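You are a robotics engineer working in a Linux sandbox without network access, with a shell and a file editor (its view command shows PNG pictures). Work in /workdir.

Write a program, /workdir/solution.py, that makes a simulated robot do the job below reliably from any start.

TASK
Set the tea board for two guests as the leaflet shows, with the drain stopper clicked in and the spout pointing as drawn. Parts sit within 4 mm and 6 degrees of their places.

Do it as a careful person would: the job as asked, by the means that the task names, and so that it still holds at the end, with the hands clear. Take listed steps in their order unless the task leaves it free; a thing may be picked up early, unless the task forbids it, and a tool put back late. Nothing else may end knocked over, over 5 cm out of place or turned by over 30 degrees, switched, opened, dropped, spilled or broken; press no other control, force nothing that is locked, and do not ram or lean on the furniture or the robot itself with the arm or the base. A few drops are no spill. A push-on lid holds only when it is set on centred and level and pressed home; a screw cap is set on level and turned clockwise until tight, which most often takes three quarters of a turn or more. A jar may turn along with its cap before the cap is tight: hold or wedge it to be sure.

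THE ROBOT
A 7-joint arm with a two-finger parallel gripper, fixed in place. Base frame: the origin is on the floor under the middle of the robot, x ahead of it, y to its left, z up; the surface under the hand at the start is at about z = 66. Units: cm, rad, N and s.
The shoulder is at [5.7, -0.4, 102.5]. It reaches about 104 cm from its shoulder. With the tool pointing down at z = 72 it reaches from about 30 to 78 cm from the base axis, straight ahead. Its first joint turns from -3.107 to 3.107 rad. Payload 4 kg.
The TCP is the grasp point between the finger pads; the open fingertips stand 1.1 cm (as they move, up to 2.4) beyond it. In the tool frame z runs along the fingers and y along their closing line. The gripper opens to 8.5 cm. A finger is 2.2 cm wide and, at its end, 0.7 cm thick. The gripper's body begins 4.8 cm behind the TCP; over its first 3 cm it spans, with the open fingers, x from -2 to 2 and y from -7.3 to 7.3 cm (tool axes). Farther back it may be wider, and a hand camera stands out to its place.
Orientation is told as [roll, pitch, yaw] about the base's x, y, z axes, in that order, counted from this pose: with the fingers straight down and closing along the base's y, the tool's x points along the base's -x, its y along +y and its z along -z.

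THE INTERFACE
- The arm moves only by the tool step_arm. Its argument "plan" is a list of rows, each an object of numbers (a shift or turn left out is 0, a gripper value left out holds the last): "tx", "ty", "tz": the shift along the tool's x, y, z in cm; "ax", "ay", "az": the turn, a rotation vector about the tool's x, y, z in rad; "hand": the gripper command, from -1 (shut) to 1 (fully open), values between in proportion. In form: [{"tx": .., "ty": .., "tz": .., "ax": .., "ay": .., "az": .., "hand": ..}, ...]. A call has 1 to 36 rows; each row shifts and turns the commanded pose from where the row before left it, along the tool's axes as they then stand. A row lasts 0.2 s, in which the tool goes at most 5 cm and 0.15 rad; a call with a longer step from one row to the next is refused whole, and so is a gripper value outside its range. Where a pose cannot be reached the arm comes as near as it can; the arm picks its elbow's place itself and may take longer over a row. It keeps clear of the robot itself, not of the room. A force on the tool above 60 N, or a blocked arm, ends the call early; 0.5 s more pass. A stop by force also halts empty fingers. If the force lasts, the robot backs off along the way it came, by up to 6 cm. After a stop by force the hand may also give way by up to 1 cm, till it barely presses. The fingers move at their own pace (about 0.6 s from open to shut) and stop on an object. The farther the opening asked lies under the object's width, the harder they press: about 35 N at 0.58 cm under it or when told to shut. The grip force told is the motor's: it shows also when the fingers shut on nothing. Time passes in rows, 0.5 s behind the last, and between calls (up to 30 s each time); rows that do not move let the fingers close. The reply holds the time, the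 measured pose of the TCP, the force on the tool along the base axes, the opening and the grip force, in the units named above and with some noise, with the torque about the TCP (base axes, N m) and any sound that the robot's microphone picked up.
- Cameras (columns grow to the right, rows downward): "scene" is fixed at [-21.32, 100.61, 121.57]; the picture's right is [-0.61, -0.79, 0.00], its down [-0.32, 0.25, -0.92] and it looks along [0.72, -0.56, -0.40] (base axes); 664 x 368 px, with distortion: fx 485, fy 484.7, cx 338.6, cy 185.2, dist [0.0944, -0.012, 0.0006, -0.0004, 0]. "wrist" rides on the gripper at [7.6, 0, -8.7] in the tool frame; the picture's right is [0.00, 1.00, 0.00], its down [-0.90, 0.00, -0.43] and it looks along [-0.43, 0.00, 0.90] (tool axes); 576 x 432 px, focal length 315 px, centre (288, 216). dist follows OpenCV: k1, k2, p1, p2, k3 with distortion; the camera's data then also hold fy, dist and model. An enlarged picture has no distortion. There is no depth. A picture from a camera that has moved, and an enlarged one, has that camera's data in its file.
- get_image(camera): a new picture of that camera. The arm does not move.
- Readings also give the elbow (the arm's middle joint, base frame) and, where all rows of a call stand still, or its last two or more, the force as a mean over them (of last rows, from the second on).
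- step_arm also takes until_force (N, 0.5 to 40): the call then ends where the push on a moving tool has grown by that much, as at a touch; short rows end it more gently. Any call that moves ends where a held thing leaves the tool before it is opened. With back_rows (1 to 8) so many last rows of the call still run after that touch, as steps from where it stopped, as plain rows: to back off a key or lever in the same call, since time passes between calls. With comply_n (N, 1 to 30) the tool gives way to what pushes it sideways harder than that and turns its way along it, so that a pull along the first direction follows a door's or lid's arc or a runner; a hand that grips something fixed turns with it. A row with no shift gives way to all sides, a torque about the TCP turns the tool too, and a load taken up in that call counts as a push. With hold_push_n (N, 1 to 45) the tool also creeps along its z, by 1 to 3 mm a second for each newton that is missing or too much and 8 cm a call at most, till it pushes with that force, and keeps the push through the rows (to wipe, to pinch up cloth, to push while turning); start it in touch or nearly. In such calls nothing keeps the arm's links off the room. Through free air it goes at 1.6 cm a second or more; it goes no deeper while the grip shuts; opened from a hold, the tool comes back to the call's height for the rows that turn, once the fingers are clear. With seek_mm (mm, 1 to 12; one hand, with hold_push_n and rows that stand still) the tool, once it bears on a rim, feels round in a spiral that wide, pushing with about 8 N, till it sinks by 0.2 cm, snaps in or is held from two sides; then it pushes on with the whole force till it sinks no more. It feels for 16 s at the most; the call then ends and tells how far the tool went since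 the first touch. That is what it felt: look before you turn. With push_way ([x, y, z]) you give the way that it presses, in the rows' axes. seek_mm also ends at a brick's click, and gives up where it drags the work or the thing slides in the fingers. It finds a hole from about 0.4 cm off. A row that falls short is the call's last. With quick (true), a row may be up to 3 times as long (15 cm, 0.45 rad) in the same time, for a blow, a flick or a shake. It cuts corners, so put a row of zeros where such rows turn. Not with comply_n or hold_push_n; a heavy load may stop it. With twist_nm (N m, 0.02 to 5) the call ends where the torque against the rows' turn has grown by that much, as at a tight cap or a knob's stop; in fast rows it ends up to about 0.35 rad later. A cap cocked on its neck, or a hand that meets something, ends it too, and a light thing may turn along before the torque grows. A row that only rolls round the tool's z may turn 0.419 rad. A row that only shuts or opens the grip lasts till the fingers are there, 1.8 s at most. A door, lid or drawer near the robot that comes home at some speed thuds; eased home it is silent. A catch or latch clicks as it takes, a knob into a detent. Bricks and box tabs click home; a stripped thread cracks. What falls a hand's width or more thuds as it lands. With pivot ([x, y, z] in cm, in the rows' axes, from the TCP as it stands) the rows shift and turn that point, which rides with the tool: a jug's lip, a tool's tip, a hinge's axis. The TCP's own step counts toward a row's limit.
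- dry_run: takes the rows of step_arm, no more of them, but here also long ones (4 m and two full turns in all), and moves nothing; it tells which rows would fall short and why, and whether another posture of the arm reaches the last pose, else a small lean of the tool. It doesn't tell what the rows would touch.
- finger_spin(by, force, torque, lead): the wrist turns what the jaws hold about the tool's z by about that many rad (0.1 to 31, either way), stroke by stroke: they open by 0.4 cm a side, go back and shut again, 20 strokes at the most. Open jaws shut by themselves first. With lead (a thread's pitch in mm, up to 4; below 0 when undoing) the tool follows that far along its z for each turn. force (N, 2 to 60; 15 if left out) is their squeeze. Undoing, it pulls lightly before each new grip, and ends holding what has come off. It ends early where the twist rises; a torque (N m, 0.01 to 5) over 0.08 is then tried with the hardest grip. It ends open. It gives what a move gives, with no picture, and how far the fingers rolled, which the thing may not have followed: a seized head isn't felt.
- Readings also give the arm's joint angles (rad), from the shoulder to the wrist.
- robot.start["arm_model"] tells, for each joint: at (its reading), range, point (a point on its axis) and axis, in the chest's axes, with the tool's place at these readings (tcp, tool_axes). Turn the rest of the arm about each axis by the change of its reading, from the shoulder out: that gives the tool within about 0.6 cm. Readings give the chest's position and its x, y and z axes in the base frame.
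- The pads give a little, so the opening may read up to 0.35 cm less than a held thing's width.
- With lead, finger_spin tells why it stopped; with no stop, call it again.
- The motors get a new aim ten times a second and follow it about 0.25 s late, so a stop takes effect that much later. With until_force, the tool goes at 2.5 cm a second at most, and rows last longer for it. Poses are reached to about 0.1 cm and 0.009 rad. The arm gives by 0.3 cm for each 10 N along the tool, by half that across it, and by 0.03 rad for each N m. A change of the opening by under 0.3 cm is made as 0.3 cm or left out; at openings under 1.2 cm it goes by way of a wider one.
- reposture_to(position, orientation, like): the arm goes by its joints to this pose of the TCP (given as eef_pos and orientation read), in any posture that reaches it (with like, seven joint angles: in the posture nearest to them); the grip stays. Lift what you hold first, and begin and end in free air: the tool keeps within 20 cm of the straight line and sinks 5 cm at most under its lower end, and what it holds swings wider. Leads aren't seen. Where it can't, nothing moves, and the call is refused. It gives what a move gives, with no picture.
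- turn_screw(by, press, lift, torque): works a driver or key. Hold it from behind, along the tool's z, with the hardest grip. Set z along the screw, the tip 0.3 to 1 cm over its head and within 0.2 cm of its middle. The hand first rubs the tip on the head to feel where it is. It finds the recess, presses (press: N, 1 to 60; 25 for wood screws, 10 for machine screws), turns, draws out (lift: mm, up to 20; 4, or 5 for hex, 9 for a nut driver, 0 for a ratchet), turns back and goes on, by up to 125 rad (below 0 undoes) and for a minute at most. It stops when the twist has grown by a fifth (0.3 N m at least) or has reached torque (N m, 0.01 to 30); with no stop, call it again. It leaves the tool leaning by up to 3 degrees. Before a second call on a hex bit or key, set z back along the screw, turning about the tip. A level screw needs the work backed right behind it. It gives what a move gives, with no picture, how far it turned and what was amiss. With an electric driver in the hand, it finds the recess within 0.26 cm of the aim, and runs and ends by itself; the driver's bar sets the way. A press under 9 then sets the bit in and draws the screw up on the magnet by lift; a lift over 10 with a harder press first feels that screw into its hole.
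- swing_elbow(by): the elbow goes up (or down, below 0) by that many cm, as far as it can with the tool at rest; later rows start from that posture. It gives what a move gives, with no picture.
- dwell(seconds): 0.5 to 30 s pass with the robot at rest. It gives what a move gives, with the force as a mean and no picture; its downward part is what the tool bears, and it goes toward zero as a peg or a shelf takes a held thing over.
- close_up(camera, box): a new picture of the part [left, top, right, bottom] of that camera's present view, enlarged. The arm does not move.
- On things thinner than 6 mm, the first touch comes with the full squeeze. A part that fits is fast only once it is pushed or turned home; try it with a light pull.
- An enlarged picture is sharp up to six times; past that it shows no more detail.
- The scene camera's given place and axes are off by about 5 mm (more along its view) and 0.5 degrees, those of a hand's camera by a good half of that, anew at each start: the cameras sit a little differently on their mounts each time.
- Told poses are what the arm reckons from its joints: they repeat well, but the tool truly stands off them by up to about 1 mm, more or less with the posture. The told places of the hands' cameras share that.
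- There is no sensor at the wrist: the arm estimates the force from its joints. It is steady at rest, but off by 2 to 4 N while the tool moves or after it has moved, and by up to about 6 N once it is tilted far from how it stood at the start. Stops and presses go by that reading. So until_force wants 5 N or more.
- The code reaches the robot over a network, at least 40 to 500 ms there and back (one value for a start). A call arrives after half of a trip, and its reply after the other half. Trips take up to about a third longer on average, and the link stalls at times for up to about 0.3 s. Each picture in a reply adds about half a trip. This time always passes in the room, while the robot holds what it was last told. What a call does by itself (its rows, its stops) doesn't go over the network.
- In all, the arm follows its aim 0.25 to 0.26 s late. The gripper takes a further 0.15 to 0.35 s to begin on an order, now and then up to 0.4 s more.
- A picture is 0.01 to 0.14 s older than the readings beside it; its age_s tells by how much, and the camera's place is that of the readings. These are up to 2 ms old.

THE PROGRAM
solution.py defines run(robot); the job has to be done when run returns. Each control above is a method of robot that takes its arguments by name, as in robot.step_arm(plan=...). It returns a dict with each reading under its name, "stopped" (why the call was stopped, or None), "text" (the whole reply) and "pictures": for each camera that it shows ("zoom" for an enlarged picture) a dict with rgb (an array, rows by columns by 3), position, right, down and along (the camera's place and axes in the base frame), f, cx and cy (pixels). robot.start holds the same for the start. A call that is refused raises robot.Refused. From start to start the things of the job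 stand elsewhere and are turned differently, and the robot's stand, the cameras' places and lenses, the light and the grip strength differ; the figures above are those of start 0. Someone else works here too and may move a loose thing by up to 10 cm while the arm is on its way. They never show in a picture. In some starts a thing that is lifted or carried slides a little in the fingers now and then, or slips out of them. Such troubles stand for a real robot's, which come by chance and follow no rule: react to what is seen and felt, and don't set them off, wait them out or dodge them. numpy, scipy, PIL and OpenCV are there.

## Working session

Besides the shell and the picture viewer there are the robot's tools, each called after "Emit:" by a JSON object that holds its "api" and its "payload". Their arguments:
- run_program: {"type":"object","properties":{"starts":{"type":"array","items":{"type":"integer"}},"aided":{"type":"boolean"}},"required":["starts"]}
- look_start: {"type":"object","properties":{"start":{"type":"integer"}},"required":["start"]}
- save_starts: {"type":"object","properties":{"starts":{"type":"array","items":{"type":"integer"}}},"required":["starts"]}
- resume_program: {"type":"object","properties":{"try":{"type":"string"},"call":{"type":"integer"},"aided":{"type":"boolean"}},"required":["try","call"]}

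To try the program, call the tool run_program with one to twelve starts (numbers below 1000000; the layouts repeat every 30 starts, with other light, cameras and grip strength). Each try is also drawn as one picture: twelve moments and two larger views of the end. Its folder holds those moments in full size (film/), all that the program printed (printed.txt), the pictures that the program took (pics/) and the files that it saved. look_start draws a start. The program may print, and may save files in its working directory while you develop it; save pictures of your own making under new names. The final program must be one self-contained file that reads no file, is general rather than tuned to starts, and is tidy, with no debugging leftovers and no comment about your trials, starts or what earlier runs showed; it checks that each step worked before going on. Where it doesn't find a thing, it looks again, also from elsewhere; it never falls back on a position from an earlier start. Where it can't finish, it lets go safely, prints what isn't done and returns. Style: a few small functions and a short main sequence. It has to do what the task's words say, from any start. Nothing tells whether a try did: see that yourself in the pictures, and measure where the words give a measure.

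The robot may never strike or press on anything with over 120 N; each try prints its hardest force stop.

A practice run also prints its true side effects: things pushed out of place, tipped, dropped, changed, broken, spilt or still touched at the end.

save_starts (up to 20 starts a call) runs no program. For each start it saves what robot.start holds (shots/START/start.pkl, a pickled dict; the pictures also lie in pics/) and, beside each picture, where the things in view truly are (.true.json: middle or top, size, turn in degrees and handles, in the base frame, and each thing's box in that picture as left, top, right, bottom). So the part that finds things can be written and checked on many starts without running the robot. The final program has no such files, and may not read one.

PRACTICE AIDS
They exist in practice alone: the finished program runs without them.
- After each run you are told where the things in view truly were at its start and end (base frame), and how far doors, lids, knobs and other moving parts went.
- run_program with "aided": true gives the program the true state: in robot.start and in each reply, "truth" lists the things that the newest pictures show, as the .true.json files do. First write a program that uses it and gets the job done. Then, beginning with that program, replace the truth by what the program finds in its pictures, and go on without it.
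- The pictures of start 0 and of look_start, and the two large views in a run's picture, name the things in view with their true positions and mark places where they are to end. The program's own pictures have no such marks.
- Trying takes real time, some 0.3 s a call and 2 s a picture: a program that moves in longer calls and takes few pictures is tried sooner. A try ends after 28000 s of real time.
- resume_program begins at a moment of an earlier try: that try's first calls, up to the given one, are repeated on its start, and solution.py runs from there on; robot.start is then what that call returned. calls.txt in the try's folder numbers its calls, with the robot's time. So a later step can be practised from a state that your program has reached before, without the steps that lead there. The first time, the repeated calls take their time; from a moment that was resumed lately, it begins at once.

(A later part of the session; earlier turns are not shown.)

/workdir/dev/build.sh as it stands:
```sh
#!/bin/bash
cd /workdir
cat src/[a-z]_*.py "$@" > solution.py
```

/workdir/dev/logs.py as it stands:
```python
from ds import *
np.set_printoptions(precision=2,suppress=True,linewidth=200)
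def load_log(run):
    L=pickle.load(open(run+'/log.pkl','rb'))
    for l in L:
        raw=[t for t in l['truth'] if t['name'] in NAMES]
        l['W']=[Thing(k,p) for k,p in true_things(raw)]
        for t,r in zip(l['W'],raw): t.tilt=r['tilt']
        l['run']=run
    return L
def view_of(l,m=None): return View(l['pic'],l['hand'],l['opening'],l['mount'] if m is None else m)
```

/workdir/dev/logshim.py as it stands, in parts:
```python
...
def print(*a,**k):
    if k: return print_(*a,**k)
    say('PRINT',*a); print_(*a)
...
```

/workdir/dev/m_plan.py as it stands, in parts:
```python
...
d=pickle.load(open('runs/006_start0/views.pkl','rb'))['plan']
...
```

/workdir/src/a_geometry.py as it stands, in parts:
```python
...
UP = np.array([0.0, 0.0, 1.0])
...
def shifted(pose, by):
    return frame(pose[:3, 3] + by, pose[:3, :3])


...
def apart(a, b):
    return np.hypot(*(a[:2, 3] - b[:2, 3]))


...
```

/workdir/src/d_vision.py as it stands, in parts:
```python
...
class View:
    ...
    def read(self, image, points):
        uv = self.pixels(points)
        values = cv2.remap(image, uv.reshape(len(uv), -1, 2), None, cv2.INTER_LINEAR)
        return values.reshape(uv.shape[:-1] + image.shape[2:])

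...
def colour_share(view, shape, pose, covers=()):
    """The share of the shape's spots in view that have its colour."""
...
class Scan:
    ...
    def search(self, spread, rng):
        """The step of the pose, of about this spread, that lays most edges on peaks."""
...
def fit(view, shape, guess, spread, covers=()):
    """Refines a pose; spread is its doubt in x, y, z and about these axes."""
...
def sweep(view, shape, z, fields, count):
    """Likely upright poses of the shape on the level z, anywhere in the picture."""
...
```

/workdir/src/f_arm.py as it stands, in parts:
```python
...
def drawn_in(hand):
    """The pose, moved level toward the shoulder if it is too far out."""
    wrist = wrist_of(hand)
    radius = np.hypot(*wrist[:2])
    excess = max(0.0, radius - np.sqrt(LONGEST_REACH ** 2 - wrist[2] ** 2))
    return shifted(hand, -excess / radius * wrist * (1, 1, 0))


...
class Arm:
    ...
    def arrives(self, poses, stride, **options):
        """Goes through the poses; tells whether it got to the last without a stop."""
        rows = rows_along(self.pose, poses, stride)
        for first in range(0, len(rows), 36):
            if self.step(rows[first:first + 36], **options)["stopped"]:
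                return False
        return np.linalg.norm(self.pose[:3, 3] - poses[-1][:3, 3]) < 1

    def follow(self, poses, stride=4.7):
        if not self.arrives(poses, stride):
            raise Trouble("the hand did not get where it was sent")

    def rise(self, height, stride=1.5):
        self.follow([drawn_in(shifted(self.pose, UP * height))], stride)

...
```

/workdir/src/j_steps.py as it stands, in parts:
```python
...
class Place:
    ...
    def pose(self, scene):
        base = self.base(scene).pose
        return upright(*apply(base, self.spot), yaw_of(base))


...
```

```bash
cd /workdir; head -48 runs/014_start0/dev.txt | cut -c1-260; grep -n "hold_push" runs/014_start0/calls.txt | head -2 | cut -c1-300
```

```text
  17 #8     sighted board [(0.8, 60.2, 42.2, 66.0, -90), (0.67, 60.2, 42.2, 66.0, 90), (0.38, 93.7, 41.6, 66.0, -90)]
  17 #8     sighted leaflet [(0.63, 85.1, 40.9, 66.0, -90), (0.32, 85.3, 27.7, 66.0, 88), (0.3, 85.1, 27.7, 66.0, -92)]
  62 #30     sighted stopper [(0.93, 49.0, 9.5, 66.0, 0), (0.32, 41.0, 38.4, 66.0, 0), (0.26, 41.5, 30.7, 66.0, 0)]
  62 #30     sighted grate [(0.94, 58.2, 70.6, 66.0, 176), (0.93, 77.9, -2.6, 66.0, 11), (0.54, 75.1, -3.1, 66.0, 11)]
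  62 #30     sighted teapot [(0.83, 57.8, 17.5, 66.0, -85), (0.76, 57.7, 17.5, 66.0, 95), (0.31, 59.1, 17.3, 66.0, -104)]
  62 #30     sighted tortoise [(0.77, 58.2, -3.5, 66.0, -92), (0.48, 58.1, -3.5, 66.0, 89), (0.26, 63.2, 3.9, 66.0, -32)]
  62 #30     sighted pitcher [(0.91, 63.2, 4.1, 66.0, 0), (0.24, 62.7, 5.4, 66.0, 0)]
  62 #30     sighted lid [(0.82, 49.7, 21.5, 66.0, 0), (0.46, 57.4, 17.7, 66.0, 0), (0.41, 57.6, 19.1, 66.0, 0)]
  62 #30     sighted sieve [(0.8, 55.2, 3.8, 66.0, 0), (0.51, 41.9, 32.4, 66.0, 0), (0.46, 41.5, 32.4, 66.0, 0)]
  62 #30     sighted coaster [(0.92, 67.5, 16.2, 66.0, 77), (0.87, 79.1, 20.6, 66.0, 100), (0.41, 66.3, 11.0, 66.0, 78)]
  62 #30     sighted wide cup [(0.92, 41.2, 40.1, 66.0, 0), (0.91, 41.8, 32.3, 66.0, 0), (0.57, 55.3, 3.8, 66.0, 0)]
  62 #30     sighted tall cup [(0.93, 45.0, 61.8, 66.0, 0), (0.92, 41.3, 47.6, 66.0, 0), (0.38, 41.7, 40.2, 66.0, 0)]
  97 #32     approach stopper ok ['0.96/0.9', '0.96/0.9'] moved [ 0.03 -0.02 -0.  ] err [-0.03  0.07 -0.  ] yaw 0.0 true tilt 0
  97 #32 pick stopper [49.07  9.47 66.  ] tilt 0.00 cost 1.1 gap 1.8
 102 #35     pick_up stopper ok ['0.88/1.0', '0.89/1.0'] moved [-0.03 -0.02 -0.  ] err [-0.06  0.05 -0.  ] yaw 0.0 true tilt 0
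 112 #40     held stopper ok ['0.94/0.5', '0.96/0.5', '0.95/0.5'] moved [-0.03 -0.02  0.01] lean 0.4 err [-0.13  0.11  0.06] yaw -0.0 true tilt 0 w 2.41
 112 #40     line_up board ok ['0.89/0.4', '0.89/0.4'] moved [-0.01  0.03  0.02] err [-0.08  0.09 -0.  ] yaw 0.0 true tilt 0
 119 #43     touch True [0.11 0.09 0.48] [ 0.52  1.21 -0.07  0.85  0.08  1.08 -0.06]
 126 #48     sits_right board ok ['0.93/0.5', '0.93/0.5'] moved [-0.02  0.    0.  ] err [-0.1   0.09 -0.  ] yaw 0.1 true tilt 0
 126 #48     sits_right stopper ok ['0.94/0.9', '0.96/0.9'] moved [-0.19 -0.14  0.  ] err [-0.17  0.05 -0.05] yaw -0.0 true tilt 0
 126 #48     sits stopper True 0.38
 138 #52 HEARD snap
 140 #53 PRINT the hand did not get where it was sent
 145 #57     approach stopper ok ['0.97/0.9', '0.97/0.9'] moved [ 0.08  0.04 -0.  ] err [-0.09  0.09  0.05] yaw -0.0 true tilt 0
 145 #57 pick stopper [63.41 34.59 68.15] tilt 0.00 cost 1.6 gap 1.8
 150 #60     pick_up stopper ok ['0.92/1.0', '0.92/1.0'] moved [-0.02 -0.03  0.  ] err [-0.12  0.06  0.05] yaw -0.0 true tilt 0
 157 #63 HEARD pop
 158 #65     held stopper ok ['0.83/0.5', '0.98/0.5', '0.99/0.5'] moved [-0.03  0.01 -0.12] lean 1.4 err [-0.05  0.14  0.1 ] yaw -0.0 true tilt 0 w 2.35
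 158 #65     line_up board ok ['0.92/0.4', '0.92/0.4'] moved [-0.06 -0.06  0.01] err [-0.06  0.14  0.01] yaw -0.3 true tilt 0
 165 #68     touch True [-0.05 -0.09  0.14] [ 0.53  1.22 -0.06  0.83  0.08  1.1  -0.06]
 172 #73     sits_right board ok ['0.93/0.5', '0.93/0.5'] moved [-0.03  0.03 -0.  ] err [-0.09  0.17  0.01] yaw -0.3 true tilt 0
 172 #73     sits_right stopper ok ['0.96/0.9', '0.96/0.9'] moved [-0.01  0.03  0.  ] err [-0.18  0.1  -0.04] yaw -0.0 true tilt 0
 172 #73     sits stopper True 0.31
 184 #77 HEARD snap
 186 #78 PRINT the hand did not get where it was sent
 192 #82     approach stopper ok ['0.95/0.9', '0.95/0.9'] moved [ 0.01  0.01 -0.  ] err [-0.17  0.11  0.06] yaw -0.0 true tilt 0
 192 #82 pick stopper [63.23 34.51 68.16] tilt 0.00 cost 1.6 gap 1.8
 197 #85     pick_up stopper ok ['0.91/1.0', '0.91/1.0'] moved [ 0.01 -0.01 -0.  ] err [-0.16  0.1   0.06] yaw -0.0 true tilt 0
 204 #88 HEARD pop
 207 #90     held stopper ok ['0.94/0.5', '0.98/0.5', '0.94/0.5'] moved [-0.04  0.    0.  ] lean 0.1 err [-0.17  0.    0.04] yaw 0.0 true tilt 0 w 2.35
 207 #90     line_up board ok ['0.92/0.4', '0.93/0.4'] moved [-0.06 -0.06  0.01] err [-0.15  0.11  0.02] yaw 0.5 true tilt 0
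 214 #93     touch True [-0.04 -0.05  0.09] [ 0.52  1.21 -0.06  0.87  0.07  1.07 -0.06]
 221 #98     sits_right board ok ['0.93/0.5', '0.93/0.5'] moved [-0.    0.02  0.  ] err [-0.16  0.13  0.02] yaw 0.5 true tilt 0
 221 #98     sits_right stopper ok ['0.96/0.9', '0.96/0.9'] moved [-0.01  0.03  0.  ] err [-0.17  0.09 -0.03] yaw 0.0 true tilt 0
 221 #98     sits stopper True 0.22
 233 #102 HEARD snap
 235 #103 PRINT the hand did not get where it was sent
 241 #107     approach stopper ok ['0.96/0.9', '0.96/0.9'] moved [ 0.04 -0.01 -0.  ] err [-0.13  0.08  0.07] yaw -0.0 true tilt 0
```

```bash
cd /workdir; python3 - <<'E'
p='/workdir/src/f_arm.py'; s=open(p).read()
s=s.replace("        self.follow([drawn_in(shifted(self.pose, UP * height))], stride)","        self.arrives([drawn_in(shifted(self.pose, UP * height))], stride)")
open(p,'w').write(s)
E
dev/build.sh dev/logshim.py
```

```text
(no output)
```

Emit:
{"api": "run_program", "payload": {"starts": [0,6,9,17], "aided": true}}

```text
start 0: the program ran to its end; ended at 640 s after 308 calls; force stops 0; side effects: none; picture: runs/015_start0/film.png
truly, at the start (base frame, cm): draining tea board middle [60.5, 42.0, 68.7], turned -90.0 degrees; bamboo grate middle [58.3, 70.4, 67.4], turned 176.0 degrees; twin coaster middle [67.6, 16.1, 66.6], turned -103.0 degrees; tall aroma cup middle [41.4, 47.5, 68.6], turned -140.0 degrees; wide tasting cup middle [41.3, 40.0, 67.5], turned 54.0 degrees; bamboo grate middle [77.9, -2.7, 67.4], turned -169.0 degrees; twin coaster middle [79.2, 20.4, 66.6], turned 100.0 degrees; tall aroma cup middle [45.1, 61.7, 68.6], turned 37.0 degrees; wide tasting cup middle [41.9, 32.2, 67.5], turned 97.0 degrees; clay teapot middle [57.8, 17.4, 68.5], turned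 -85.0 degrees; clay teapot lid middle [49.8, 21.4, 67.4], turned -82.0 degrees; sharing pitcher middle [63.2, 4.0, 69.3], turned -95.0 degrees; leaf sieve middle [55.3, 3.7, 67.3], turned -95.0 degrees; clay tortoise middle [57.6, -3.5, 67.3], turned -92.0 degrees; drain stopper middle [49.1, 9.4, 66.9], turned -76.0 degrees
truly, at the end (base frame, cm): draining tea board middle [60.5, 42.0, 68.7], turned -90.0 degrees; bamboo grate middle [60.6, 34.7, 71.9], turned 90.0 degrees; twin coaster middle [54.8, 49.4, 72.1], turned -90.0 degrees; tall aroma cup middle [54.9, 37.6, 75.0], turned -119.0 degrees; wide tasting cup middle [54.7, 46.7, 73.9], turned 44.0 degrees; bamboo grate middle [60.4, 49.4, 71.9], turned -90.0 degrees; twin coaster middle [54.8, 34.8, 72.1], turned -90.0 degrees; tall aroma cup middle [54.9, 52.2, 75.0], turned 37.0 degrees; wide tasting cup middle [54.8, 32.1, 73.9], turned 87.0 degrees; clay teapot middle [65.7, 49.7, 74.0], turned -90.0 degrees; clay teapot lid middle [65.8, 49.7, 77.2], turned -123.0 degrees; sharing pitcher middle [66.0, 38.2, 74.8], turned -65.0 degrees; leaf sieve middle [66.1, 38.1, 77.8], turned -95.0 degrees; clay tortoise middle [65.6, 30.6, 72.7], turned -90.0 degrees; leaflet middle [94.8, 40.9, 79.3], turned -90.0 degrees
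the grate is not where it was

start 6: the program ran to its end; ended at 481 s after 302 calls; force stops 0; side effects: none; picture: runs/015_start6/film.png
truly, at the start (base frame, cm): draining tea board middle [60.5, 42.0, 68.7], turned -90.0 degrees; bamboo grate middle [59.7, 76.5, 67.4], turned 119.0 degrees; twin coaster middle [63.7, 16.6, 66.6], turned -92.0 degrees; tall aroma cup middle [43.6, 58.2, 68.6], turned -148.0 degrees; wide tasting cup middle [41.7, 39.3, 67.5], turned 137.0 degrees; bamboo grate middle [80.6, 1.4, 67.5], turned 1.0 degrees; twin coaster middle [81.4, 20.5, 66.6], turned 163.0 degrees; tall aroma cup middle [44.2, 46.8, 68.6], turned -116.0 degrees; wide tasting cup middle [42.4, 29.1, 67.5], turned -71.0 degrees; clay teapot middle [54.6, 18.0, 68.5], turned -87.0 degrees; clay teapot lid middle [47.1, 21.2, 67.4], turned -79.0 degrees; sharing pitcher middle [67.8, -4.1, 69.3], turned -169.0 degrees; leaf sieve middle [61.5, 5.0, 67.3], turned 57.0 degrees; clay tortoise middle [59.4, -4.2, 67.3], turned -37.0 degrees; drain stopper middle [47.8, 6.3, 66.9], turned -62.0 degrees
truly, at the end (base frame, cm): draining tea board middle [60.5, 42.0, 68.7], turned -90.0 degrees; bamboo grate middle [60.6, 34.6, 71.9], turned 90.0 degrees; twin coaster middle [54.9, 49.5, 72.1], turned -90.0 degrees; tall aroma cup middle [55.0, 37.5, 75.0], turned -139.0 degrees; wide tasting cup middle [55.0, 31.9, 73.9], turned 117.0 degrees; bamboo grate middle [60.4, 49.4, 71.9], turned 90.0 degrees; twin coaster middle [54.9, 34.7, 72.1], turned -90.0 degrees; tall aroma cup middle [54.9, 52.2, 75.0], turned -96.0 degrees; wide tasting cup middle [54.9, 46.8, 73.9], turned -70.0 degrees; clay teapot middle [65.7, 49.6, 74.0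], turned -91.0 degrees; clay teapot lid middle [65.8, 49.6, 77.2], turned -120.0 degrees; sharing pitcher middle [66.0, 37.9, 74.8], turned -136.0 degrees; leaf sieve middle [66.1, 37.8, 77.8], turned 76.0 degrees; clay tortoise middle [65.5, 30.6, 72.7], turned -90.0 degrees; leaflet middle [88.9, 51.7, 79.3], turned -86.0 degrees
the grate slipped out of the fingers

start 9: the program ran to its end; ended at 499 s after 289 calls; force stops 0; side effects: none; picture: runs/015_start9/film.png
truly, at the start (base frame, cm): draining tea board middle [60.3, 39.9, 68.7], turned 90.0 degrees; bamboo grate middle [59.1, 67.6, 67.4], turned 88.0 degrees; twin coaster middle [61.7, 14.3, 66.6], turned -89.0 degrees; tall aroma cup middle [37.6, 49.9, 68.6], turned 133.0 degrees; wide tasting cup middle [36.0, 32.4, 67.5], turned 3.0 degrees; bamboo grate middle [75.6, -8.1, 67.4], turned 1.0 degrees; twin coaster middle [69.0, 12.5, 66.6], turned -90.0 degrees; tall aroma cup middle [45.6, 46.2, 68.6], turned -102.0 degrees; wide tasting cup middle [40.6, 24.0, 67.5], turned 175.0 degrees; clay teapot middle [51.5, 11.4, 68.5], turned -103.0 degrees; clay teapot lid middle [39.9, 16.5, 67.4], turned -105.0 degrees; sharing pitcher middle [51.6, -7.5, 69.3], turned -53.0 degrees; leaf sieve middle [50.4, 0.8, 67.3], turned -90.0 degrees; clay tortoise middle [61.4, -6.4, 67.3], turned -7.0 degrees; drain stopper middle [75.4, 20.8, 66.9], turned -22.0 degrees
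truly, at the end (base frame, cm): draining tea board middle [60.3, 39.9, 68.7], turned 90.0 degrees; bamboo grate middle [60.1, 47.3, 71.9], turned 90.0 degrees; twin coaster middle [66.0, 32.7, 72.1], turned -90.0 degrees; tall aroma cup middle [66.0, 30.0, 75.0], turned 143.0 degrees; wide tasting cup middle [66.1, 35.4, 73.9], turned -36.0 degrees; bamboo grate middle [60.2, 32.6, 71.9], turned 90.0 degrees; twin coaster middle [65.9, 47.4, 72.1], turned -90.0 degrees; tall aroma cup middle [66.0, 44.7, 75.0], turned -42.0 degrees; wide tasting cup middle [65.9, 50.1, 73.9], turned -115.0 degrees; clay teapot middle [55.2, 32.1, 74.0], turned 89.0 degrees; clay teapot lid middle [55.1, 32.2, 77.2], turned -105.0 degrees; sharing pitcher middle [54.7, 43.9, 74.8], turned -3.0 degrees; leaf sieve middle [54.8, 43.9, 77.8], turned -117.0 degrees; clay tortoise middle [55.4, 51.2, 72.7], turned 91.0 degrees; drain stopper middle [57.2, 47.4, 69.1], turned 22.0 degrees; leaflet middle [90.9, 41.6, 79.3], turned -88.0 degrees

start 17: the program ran to its end; ended at 520 s after 332 calls; force stops 0; side effects: none; picture: runs/015_start17/film.png
truly, at the start (base frame, cm): draining tea board middle [65.5, 27.0, 68.7], turned -90.0 degrees; bamboo grate middle [62.1, 60.8, 67.4], turned 97.0 degrees; twin coaster middle [70.4, 2.8, 66.6], turned -94.0 degrees; tall aroma cup middle [50.8, 48.4, 68.6], turned -93.0 degrees; wide tasting cup middle [50.1, 23.5, 67.5], turned -177.0 degrees; bamboo grate middle [83.3, -14.9, 67.4], turned -88.0 degrees; twin coaster middle [79.0, 2.5, 66.6], turned -90.0 degrees; tall aroma cup middle [50.8, 31.5, 68.6], turned -106.0 degrees; wide tasting cup middle [47.3, 14.2, 67.5], turned -86.0 degrees; clay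 teapot middle [62.1, 3.4, 68.5], turned -85.0 degrees; clay teapot lid middle [53.7, -5.4, 67.4], turned -133.0 degrees; sharing pitcher middle [67.1, -9.6, 69.3], turned -118.0 degrees; leaf sieve middle [57.9, -14.9, 67.3], turned -47.0 degrees; clay tortoise middle [86.8, 3.4, 67.3], turned 131.0 degrees; drain stopper middle [54.7, 2.1, 66.9], turned -114.0 degrees
truly, at the end (base frame, cm): draining tea board middle [65.5, 27.0, 68.7], turned -90.0 degrees; bamboo grate middle [65.4, 19.6, 71.9], turned 90.0 degrees; twin coaster middle [59.9, 34.4, 72.1], turned 90.0 degrees; tall aroma cup middle [60.0, 37.1, 75.0], turned -73.0 degrees; wide tasting cup middle [60.0, 17.1, 73.9], turned -166.0 degrees; bamboo grate middle [65.4, 34.3, 71.9], turned -90.0 degrees; twin coaster middle [60.0, 19.8, 72.1], turned -90.0 degrees; tall aroma cup middle [60.0, 22.4, 75.0], turned -36.0 degrees; wide tasting cup middle [60.0, 31.8, 73.9], turned -77.0 degrees; clay teapot middle [70.7, 34.6, 74.0], turned -89.0 degrees; clay teapot lid middle [70.8, 34.6, 77.2], turned -133.0 degrees; sharing pitcher middle [71.1, 23.0, 74.8], turned -78.0 degrees; leaf sieve middle [71.2, 23.0, 77.8], turned -6.0 degrees; clay tortoise middle [70.5, 15.8, 72.7], turned -90.0 degrees; leaflet middle [90.3, 32.2, 79.3], turned -85.0 degrees
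the tortoise does not sit right
the tortoise slipped out of the fingers
```

```bash
cd /workdir; ls runs/015_start0; grep -B6 -A12 "PRINT" runs/015_start0/dev.txt | cut -c1-230; echo ------; grep -B6 -A10 "PRINT" runs/015_start6/dev.txt | cut -c1-230; echo -----;  grep -B8 -A10 "PRINT" runs/015_start17/dev.txt | cut -c1-230
```

```text
calls.txt
dev.txt
film
film.png
log.pkl
pics
printed.txt
solution.py
 182 #72     sits_right board ok ['0.95/0.6', '0.95/0.6'] moved [-0.02  0.05  0.  ] err [-0.06  0.08  0.05] yaw 0.1 true tilt 0
 182 #72     sits_right grate ok ['0.92/1.0', '0.92/1.0'] moved [-0.01  0.22  0.02] err [-0.08  0.05  0.11] yaw 0.1 true tilt 0
 182 #72     sits grate True 0.52
 185 #74     approach grate ok ['0.93/1.0', '0.93/1.0'] moved [ 0.05 -0.07  0.05] err [-0.12  0.11  0.05] yaw 0.1 true tilt 0
 185 #74 pick grate [58.18 70.51 66.05] tilt 0.58 cost 4.4 gap 1.8
 190 #77     pick_up grate MISSED ['0.27/0.6', '0.27/0.6'] moved [0. 0. 0.] err [ 4.18 -2.49  0.05] yaw -1.9 true tilt 0
 190 #77 PRINT the grate is not where it was
 193 #78 SEARCH grate [58.18 70.51 66.05]
 201 #83     sighted grate [(0.93, 53.8, 73.2, 66.0, -2), (0.5, 51.0, 73.3, 66.0, 178), (0.32, 53.6, 68.1, 66.0, -2)]
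 201 #83 FOUND [53.84 73.16 66.  ] err [-0.16  0.16  0.  ] yaw -0.3 true tilt 0
 205 #85     approach grate ok ['0.93/1.0', '0.93/1.0'] moved [ 0.07 -0.07  0.05] err [-0.09  0.09  0.05] yaw -0.3 true tilt 0
 205 #85 pick grate [53.91 73.09 66.05] tilt 0.58 cost 4.2 gap 1.8
 211 #88     pick_up grate ok ['0.93/0.6', '0.93/0.6'] moved [-0.03  0.02  0.03] err [-0.12  0.11  0.08] yaw -0.3 true tilt 0
 222 #93     held grate ok ['0.90/0.6', '0.90/0.6', '0.90/0.6'] moved [-0.08  0.02  0.01] lean 0.4 err [-0.12  0.17  0.19] yaw -0.0 true tilt 0 w 1.39
 222 #93     line_up board ok ['0.91/0.2', '0.93/0.2'] moved [0.24 0.23 0.  ] err [0.18 0.31 0.05] yaw -0.1 true tilt 0
 232 #95     touch True [-0.19 -0.19  0.02] [ 1.19  1.16  0.73  1.33 -0.15  0.66 -1.3 ]
 239 #100     sits_right board ok ['0.97/0.3', '0.98/0.3'] moved [-0.25 -0.18  0.01] err [-0.07  0.13  0.06] yaw 0.0 true tilt 0
 239 #100     sits_right grate ok ['0.96/1.0', '0.96/1.0'] moved [0.25 0.22 0.01] err [-0.11  0.16  0.12] yaw -0.0 true tilt 0
 239 #100     sits grate True 0.27
------
 103 #48     sits stopper True 0.24
 112 #52 HEARD snap
 120 #57     approach grate ok ['0.93/1.0', '0.93/1.0'] moved [-0.06  0.05  0.04] err [-0.09 -0.03  0.04] yaw 0.0 true tilt 0
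 120 #57 pick grate [80.51  1.37 66.04] tilt 0.15 cost 2.7 gap 1.8
 123 #60     pick_up grate ok ['0.84/0.7', '0.84/0.7'] moved [-0.03 -0.06  0.04] err [-0.12 -0.09  0.08] yaw 0.0 true tilt 0
 130 #64 STOPPED stopped in row 5: the held thing left the tool; the commanded pose is now the measured one [76.72, 7.81, 78.0] [0.147, 1.108, 0.054, 0.88, -0.005, 1.002, -0.251]
 130 #64 PRINT the grate slipped out of the fingers
 132 #65 SEARCH grate [76.93  7.77 74.14]
 137 #70     sighted grate [(0.93, 80.0, 1.6, 66.0, 177), (0.37, 79.5, -6.6, 66.0, 177), (0.35, 85.6, 1.2, 66.0, 176)]
 137 #70 FOUND [79.97  1.59 66.  ] err [-0.03 -0.11  0.  ] yaw -0.5 true tilt 1
 141 #72     approach grate ok ['0.93/1.0', '0.93/1.0'] moved [-0.03  0.05  0.04] err [-0.06 -0.06  0.04] yaw -0.5 true tilt 1
 141 #72 pick grate [79.94  1.64 66.04] tilt 0.15 cost 2.5 gap 1.8
 144 #75     pick_up grate ok ['0.85/0.7', '0.85/0.7'] moved [-0.02 -0.01  0.05] err [-0.09 -0.07  0.09] yaw -0.5 true tilt 1
 153 #80     held grate ok ['0.91/0.7', '0.91/0.7', '0.78/0.7'] moved [ 0.01 -0.1   0.01] lean 0.4 err [-0.02 -0.17  0.16] yaw -0.1 true tilt 0 w 1.37
 153 #80     line_up board ok ['0.88/0.2', '0.84/0.2'] moved [0. 0. 0.] err [-0.08 -0.15 -0.01] yaw 0.0 true tilt 0
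 163 #82     touch True [-0.03  0.05  0.02] [ 0.63  1.27 -0.29  0.65  0.22  1.11  0.46]
 169 #87     sits_right board ok ['0.94/0.6', '0.94/0.6'] moved [ 0.07 -0.03 -0.01] err [-0.01 -0.18 -0.02] yaw 0.1 true tilt 0
-----
 200 #109 pick tortoise [86.37  3.   66.  ] tilt 0.45 cost 4.0 gap 1.8
 203 #112     pick_up tortoise ok ['0.73/1.0', '0.73/1.0', '0.67/1.0'] moved [-0.03 -0.01  0.  ] err [0.04 0.02 0.  ] yaw 0.9 true tilt 0
 213 #117     held tortoise ok ['0.75/0.8', '0.76/0.8', '0.76/0.8'] moved [-0.07  0.07  0.03] lean 0.2 err [-0.05  0.2  -0.02] yaw 0.5 true tilt 0 w 3.43
 213 #117     line_up board ok ['0.97/0.2', '0.97/0.2'] moved [0. 0. 0.] err [ 0.05  0.07 -0.03] yaw 0.2 true tilt 0
 217 #120     touch True [0.02 0.02 0.08] [ 0.69  1.21  0.64  1.01 -0.18  0.98 -1.39]
 223 #125     sits_right board ok ['0.96/0.2', '0.96/0.2'] moved [-0.08  0.04 -0.  ] err [-0.03  0.11 -0.03] yaw 0.1 true tilt 0
 223 #125     sits_right tortoise ok ['0.85/1.0', '0.86/1.0', '0.75/1.0'] moved [ 0.18 -0.1   0.  ] err [ 0.02  0.08 -0.03] yaw -0.3 true tilt 0
 223 #125     sits tortoise False 37.95
 223 #125 PRINT the tortoise does not sit right
 231 #128     approach tortoise ok ['0.73/1.0', '0.74/1.0', '0.65/1.0'] moved [ 0.15 -0.02  0.  ] err [ 0.17  0.06 -0.03] yaw -0.4 true tilt 0
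 231 #128 pick tortoise [71.35 15.73 71.47] tilt 0.00 cost 7.2 gap 1.8
 234 #131     pick_up tortoise ok ['0.74/1.0', '0.75/1.0', '0.68/1.0'] moved [ 0.   -0.03  0.  ] err [ 0.17  0.03 -0.03] yaw -0.2 true tilt 0
 239 #134 STOPPED stopped in row 4: the held thing left the tool; the commanded pose is now the measured one [71.35, 15.69, 77.17] [0.164, 1.148, -0.199, 0.824, 0.194, 1.182, 1.765]
 239 #134 PRINT the tortoise slipped out of the fingers
 241 #135 SEARCH tortoise [71.37 15.67 74.33]
 250 #140     sighted tortoise [(0.74, 71.2, 16.7, 71.5, -24), (0.49, 71.2, 16.7, 71.5, 156)]
 250 #140 FOUND [71.2  16.74 71.5 ] err [0.04 0.04 0.  ] yaw -0.3 true tilt 0
 253 #142     approach tortoise ok ['0.79/1.0', '0.79/1.0', '0.71/1.0'] moved [ 0.06 -0.01 -0.  ] err [ 0.09  0.03 -0.  ] yaw -0.2 true tilt 0
 253 #142 pick tortoise [71.26 16.72 71.5 ] tilt 0.15 cost 6.4 gap 1.8
 256 #145     pick_up tortoise ok ['0.67/1.0', '0.67/1.0', '0.58/1.0'] moved [-0.03 -0.01 -0.  ] err [ 0.06  0.02 -0.  ] yaw 0.6 true tilt 0
 263 #150     held tortoise ok ['0.73/0.8', '0.74/0.8', '0.74/0.8'] moved [-0.    0.01 -0.01] lean 0.4 err [-0.13  0.1  -0.02] yaw -0.2 true tilt 0 w 3.43
 263 #150     line_up board ok ['0.97/0.1', '0.96/0.1'] moved [0. 0. 0.] err [-0.03  0.11 -0.03] yaw 0.1 true tilt 0
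 268 #153     touch True [ 0.07  0.05 -0.01] [ 0.37  1.06  0.24  1.13 -0.22  0.82 -0.14]
 274 #158     sits_right board ok ['0.96/0.3', '0.96/0.3'] moved [ 0.01 -0.04  0.  ] err [-0.02  0.08 -0.03] yaw 0.1 true tilt 0
```

View /workdir/runs/015_start9/film.png

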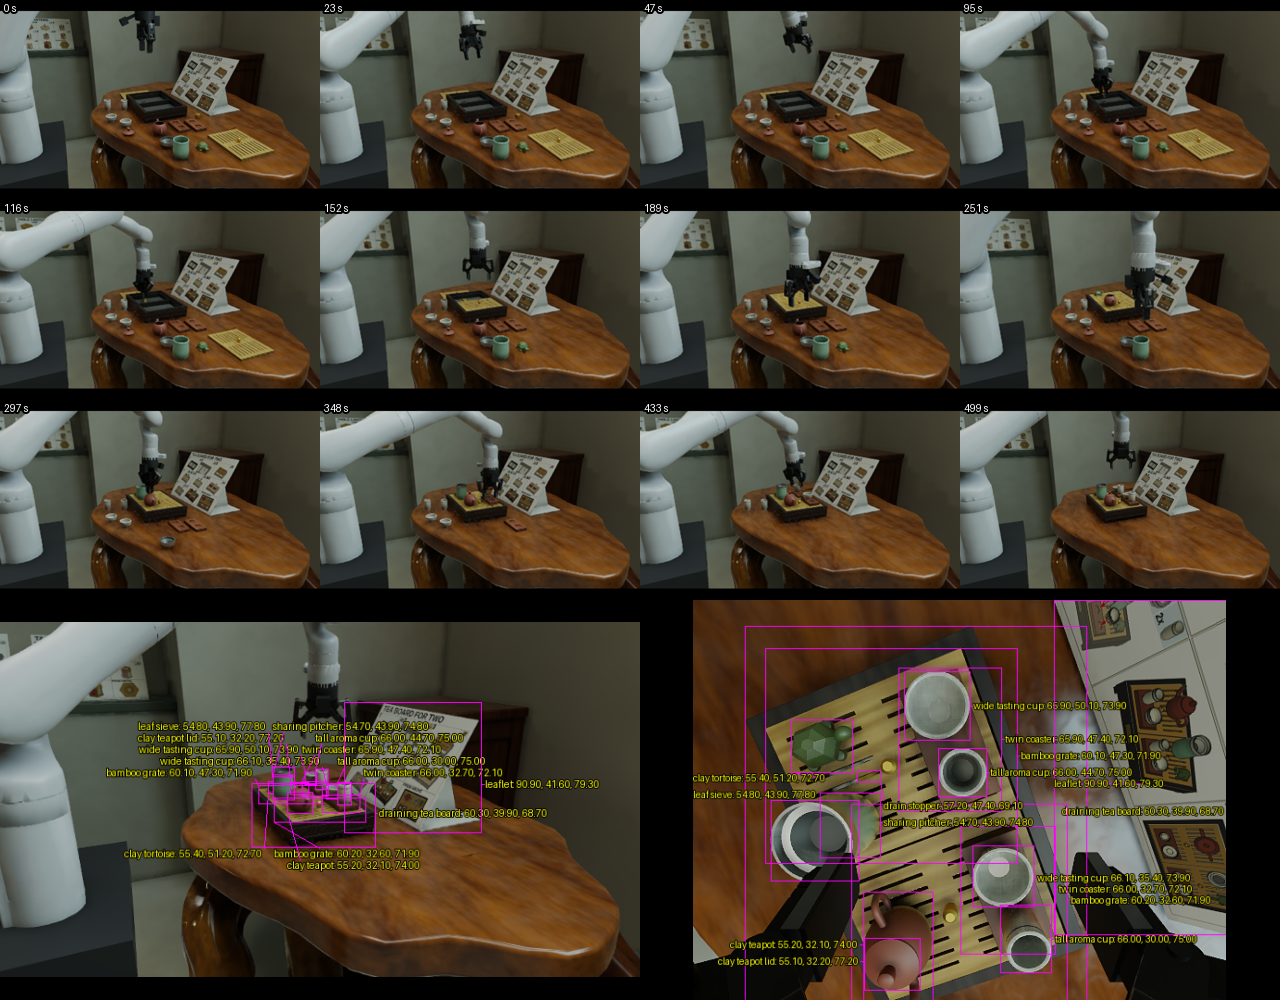

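```bash
cd /workdir; sed -n '131,136p' runs/015_start17/calls.txt | cut -c1-330; sed -n '61,66p' runs/015_start6/calls.txt | cut -c1-330; grep -B4 -A3 "slipped" runs/014_start6/dev.txt | cut -c1-220; cat runs/015_start17/printed.txt | cut -c1-200 | head; cat > dev/t_rel.py <<'E'
import re,sys,glob,numpy as np
np.set_printoptions(precision=2,suppress=True,linewidth=200)
R=[]
for f in sorted(sum((glob.glob(a+'/dev.txt') for a in sys.argv[1:]),[])):
    L=open(f).read().split('\n')
    vec=lambda l,k: np.array(re.search(k+r' \[([^\]]*)\]',l).group(1).split(),float)
    for a,b in zip(L,L[1:]):
        if ' held ' in a and 'line_up' in b and 'err' in a and 'err' in b:
            iv=float(re.search(r"/([\d.]+)'",b).group(1)); e=vec(b,'err')-vec(a,'err'); p=e-vec(b,'moved')
            R.append((a.split('held ')[1].split(' ok')[0],iv,np.hypot(*e[:2]),np.hypot(*p[:2]),vec(a,'err')[2]))
for lo,hi in((0,.15),(.15,.25),(.25,.35),(.35,.55),(.55,2)):
    X=np.array([r[2:4] for r in R if lo<=r[1]<hi])
    if len(X): print(lo,hi,len(X),'new',np.percentile(X[:,0],[50,90,100]),'prior',np.percentile(X[:,1],[50,90,100]))
for k in dict.fromkeys(r[0] for r in R):
    X=np.array([r[1:] for r in R if r[0]==k]); print(k,len(X),'inview',np.median(X[:,0]),'new',np.percentile(X[:,1],[50,100]),'prior',np.percentile(X[:,2],[50,100]),'z',np.percentile(X[:,3],[0,50,100]))
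E
python3 dev/t_rel.py 'runs/015_*'; cat dev/m_plan.py | head -60
```

```text
131 234.2 s get_image
132 236.4 s step_arm
133 238.1 s step_arm
134 239.6 s step_arm
135 241.2 s step_arm
136 246.2 s step_arm
61 125.6 s step_arm
62 127.5 s step_arm
63 129.1 s step_arm
64 130.5 s step_arm
65 132.1 s step_arm
66 133.8 s step_arm
 226 #134 pick stopper [62.9  34.12 68.14] tilt 0.00 cost 1.6 gap 1.8
 229 #137     pick_up stopper ok ['0.92/1.0', '0.92/1.0'] moved [-0.   -0.01 -0.  ] err [-0.2  -0.09  0.04] yaw 0.0 true tilt 0
 233 #140 STOPPED stopped in row 4: the held thing left the tool; the commanded pose is now the measured one [62.94, 34.08, 74.31] [0.518, 1.154, -0.052, 0.892, 0.054, 1.098, -0.065]
 233 #140 HEARD pop
 233 #140 PRINT the stopper slipped out of the fingers
 235 #141 SEARCH stopper [62.94 34.08 71.19]
 241 #146     sighted stopper [(0.65, 63.0, 34.2, 71.5, 0), (0.57, 63.7, 20.7, 68.2, 0), (0.54, 63.8, 22.2, 71.5, 0)]
 241 #146 FOUND [63.02 34.2  71.5 ] err [0.22 0.1  3.3 ] yaw 0.0 true tilt 0
the tortoise does not sit right
the tortoise slipped out of the fingers
0 0.15 17 new [0.08 0.14 0.21] prior [0.08 0.14 0.21]
0.15 0.25 16 new [0.07 0.16 0.33] prior [0.1  0.14 0.16]
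0.25 0.35 4 new [0.07 0.1  0.1 ] prior [0.09 0.18 0.21]
0.35 0.55 13 new [0.06 0.09 0.11] prior [0.09 0.15 0.18]
0.55 2 9 new [0.06 0.12 0.17] prior [0.06 0.16 0.16]
stopper 4 inview 0.4 new [0.06 0.06] prior [0.08 0.12] z [-0.11 -0.01  0.11]
grate 8 inview 0.1 new [0.07 0.33] prior [0.08 0.21] z [0.03 0.15 0.28]
teapot 4 inview 0.2 new [0.08 0.15] prior [0.07 0.15] z [0.07 0.12 0.24]
tortoise 5 inview 0.1 new [0.14 0.17] prior [0.14 0.17] z [-0.04 -0.02  0.12]
pitcher 4 inview 0.2 new [0.08 0.12] prior [0.06 0.12] z [-0.02  0.08  0.19]
lid 5 inview 0.5 new [0.09 0.17] prior [0.09 0.16] z [0.03 0.09 0.61]
sieve 4 inview 0.1 new [0.09 0.11] prior [0.09 0.12] z [0.   0.05 0.1 ]
coaster 8 inview 0.1 new [0.07 0.11] prior [0.08 0.11] z [0.   0.03 0.19]
wide cup 9 inview 0.6 new [0.06 0.11] prior [0.06 0.18] z [-0.03  0.01  0.09]
tall cup 8 inview 0.4 new [0.07 0.1 ] prior [0.1  0.21] z [0.04 0.08 0.17]
from meas import *
d=pickle.load(open('runs/006_start0/views.pkl','rb'))['plan']
src=np.float32([[555.3,5.5],[2.5,7.5],[2.5,387.5],[554.5,387.3]]); dst=np.float32([[-16,-11],[16,-11],[16,11],[-16,11]])
s=45
H=cv2.getPerspectiveTransform(src-0.5,np.float32([[(x+17)*s,(12-y)*s] for x,y in dst]))
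im=cv2.warpPerspective(d['rgb'],H,(34*s,24*s),flags=cv2.INTER_CUBIC); im=np.clip(im*2.0,0,255).astype('uint8')
def P(x,y): return (int(round((x+17)*s*8)),int(round((12-y)*s*8)))
def circ(x,y,r): cv2.circle(im,P(x,y),int(r*s*8),(0,255,255),1,cv2.LINE_AA,3)
def poly(p): cv2.polylines(im,[np.array([P(*q) for q in p])],True,(0,255,255),1,cv2.LINE_AA,3)
def box(x,y,a,b): poly([(x-a,y-b),(x+a,y-b),(x+a,y+b),(x-a,y+b)])
box(0,0,16,11)
for g in (-7.3,7.3):
    box(g,0,7.25,9.5); circ(g,0,.69); box(g,-5.6,5.5,2.7); circ(g-2.7,-5.6,1.66); circ(g+2.7,-5.6,2.5)
circ(-7.5,5.2,3); circ(-7.5,5.2,.65); circ(4,5.4,2.8); circ(4,5.4,1.45)
poly([(11.3+x,5.5+y) for x,y in [(0,2.25),(1.7,1.125),(1.7,-1.125),(0,-2.25),(-1.7,-1.125),(-1.7,1.125)]]); circ(11.3,5.5-2.85,.6)
cv2.imwrite('m.png',im[...,::-1])
```

```bash
cd /workdir; sed -i 's/circ(4,5.4,2.8); circ(4,5.4,1.45)/circ(4,5.5,2.8); circ(4,5.5,1.45)/' dev/m_plan.py; python3 dev/m_plan.py; cat > /tmp/a.py <<'E'
import sys; sys.path.insert(0,'dev')
from logs import *
L=load_log('runs/014_start6'); S=[l for l in L if l['tag']=='look_from' and 140<l['n']<147]
V=[view_of(l) for l in S]; print([v.pose[:3,3] for v in V])
st=[t for t in S[0]['W'] if t.kind=='stopper'][0]; print(st.pose[:3,3])
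for v in V:
    g,c=sweep(v,st.shape,68.15,{},30); print([(i,p[:2,3]) for i,p in enumerate(g) if apart(p,st.pose)<1], fit(v,st.shape,st.pose,(.2,.2,.05,0,0,0)).support,colour_share(v,st.shape,st.pose))
E
python3 /tmp/a.py
```

```text
[array([64.92, 33.96, 98.26]), array([63.65, 35.91, 98.26])]
[62.8 34.1 68.2]
[(0, array([62.8 , 33.97]))] 0.93101286965284 1.0
[(0, array([62.68, 34.09]))] 0.9182114010232366 1.0
```

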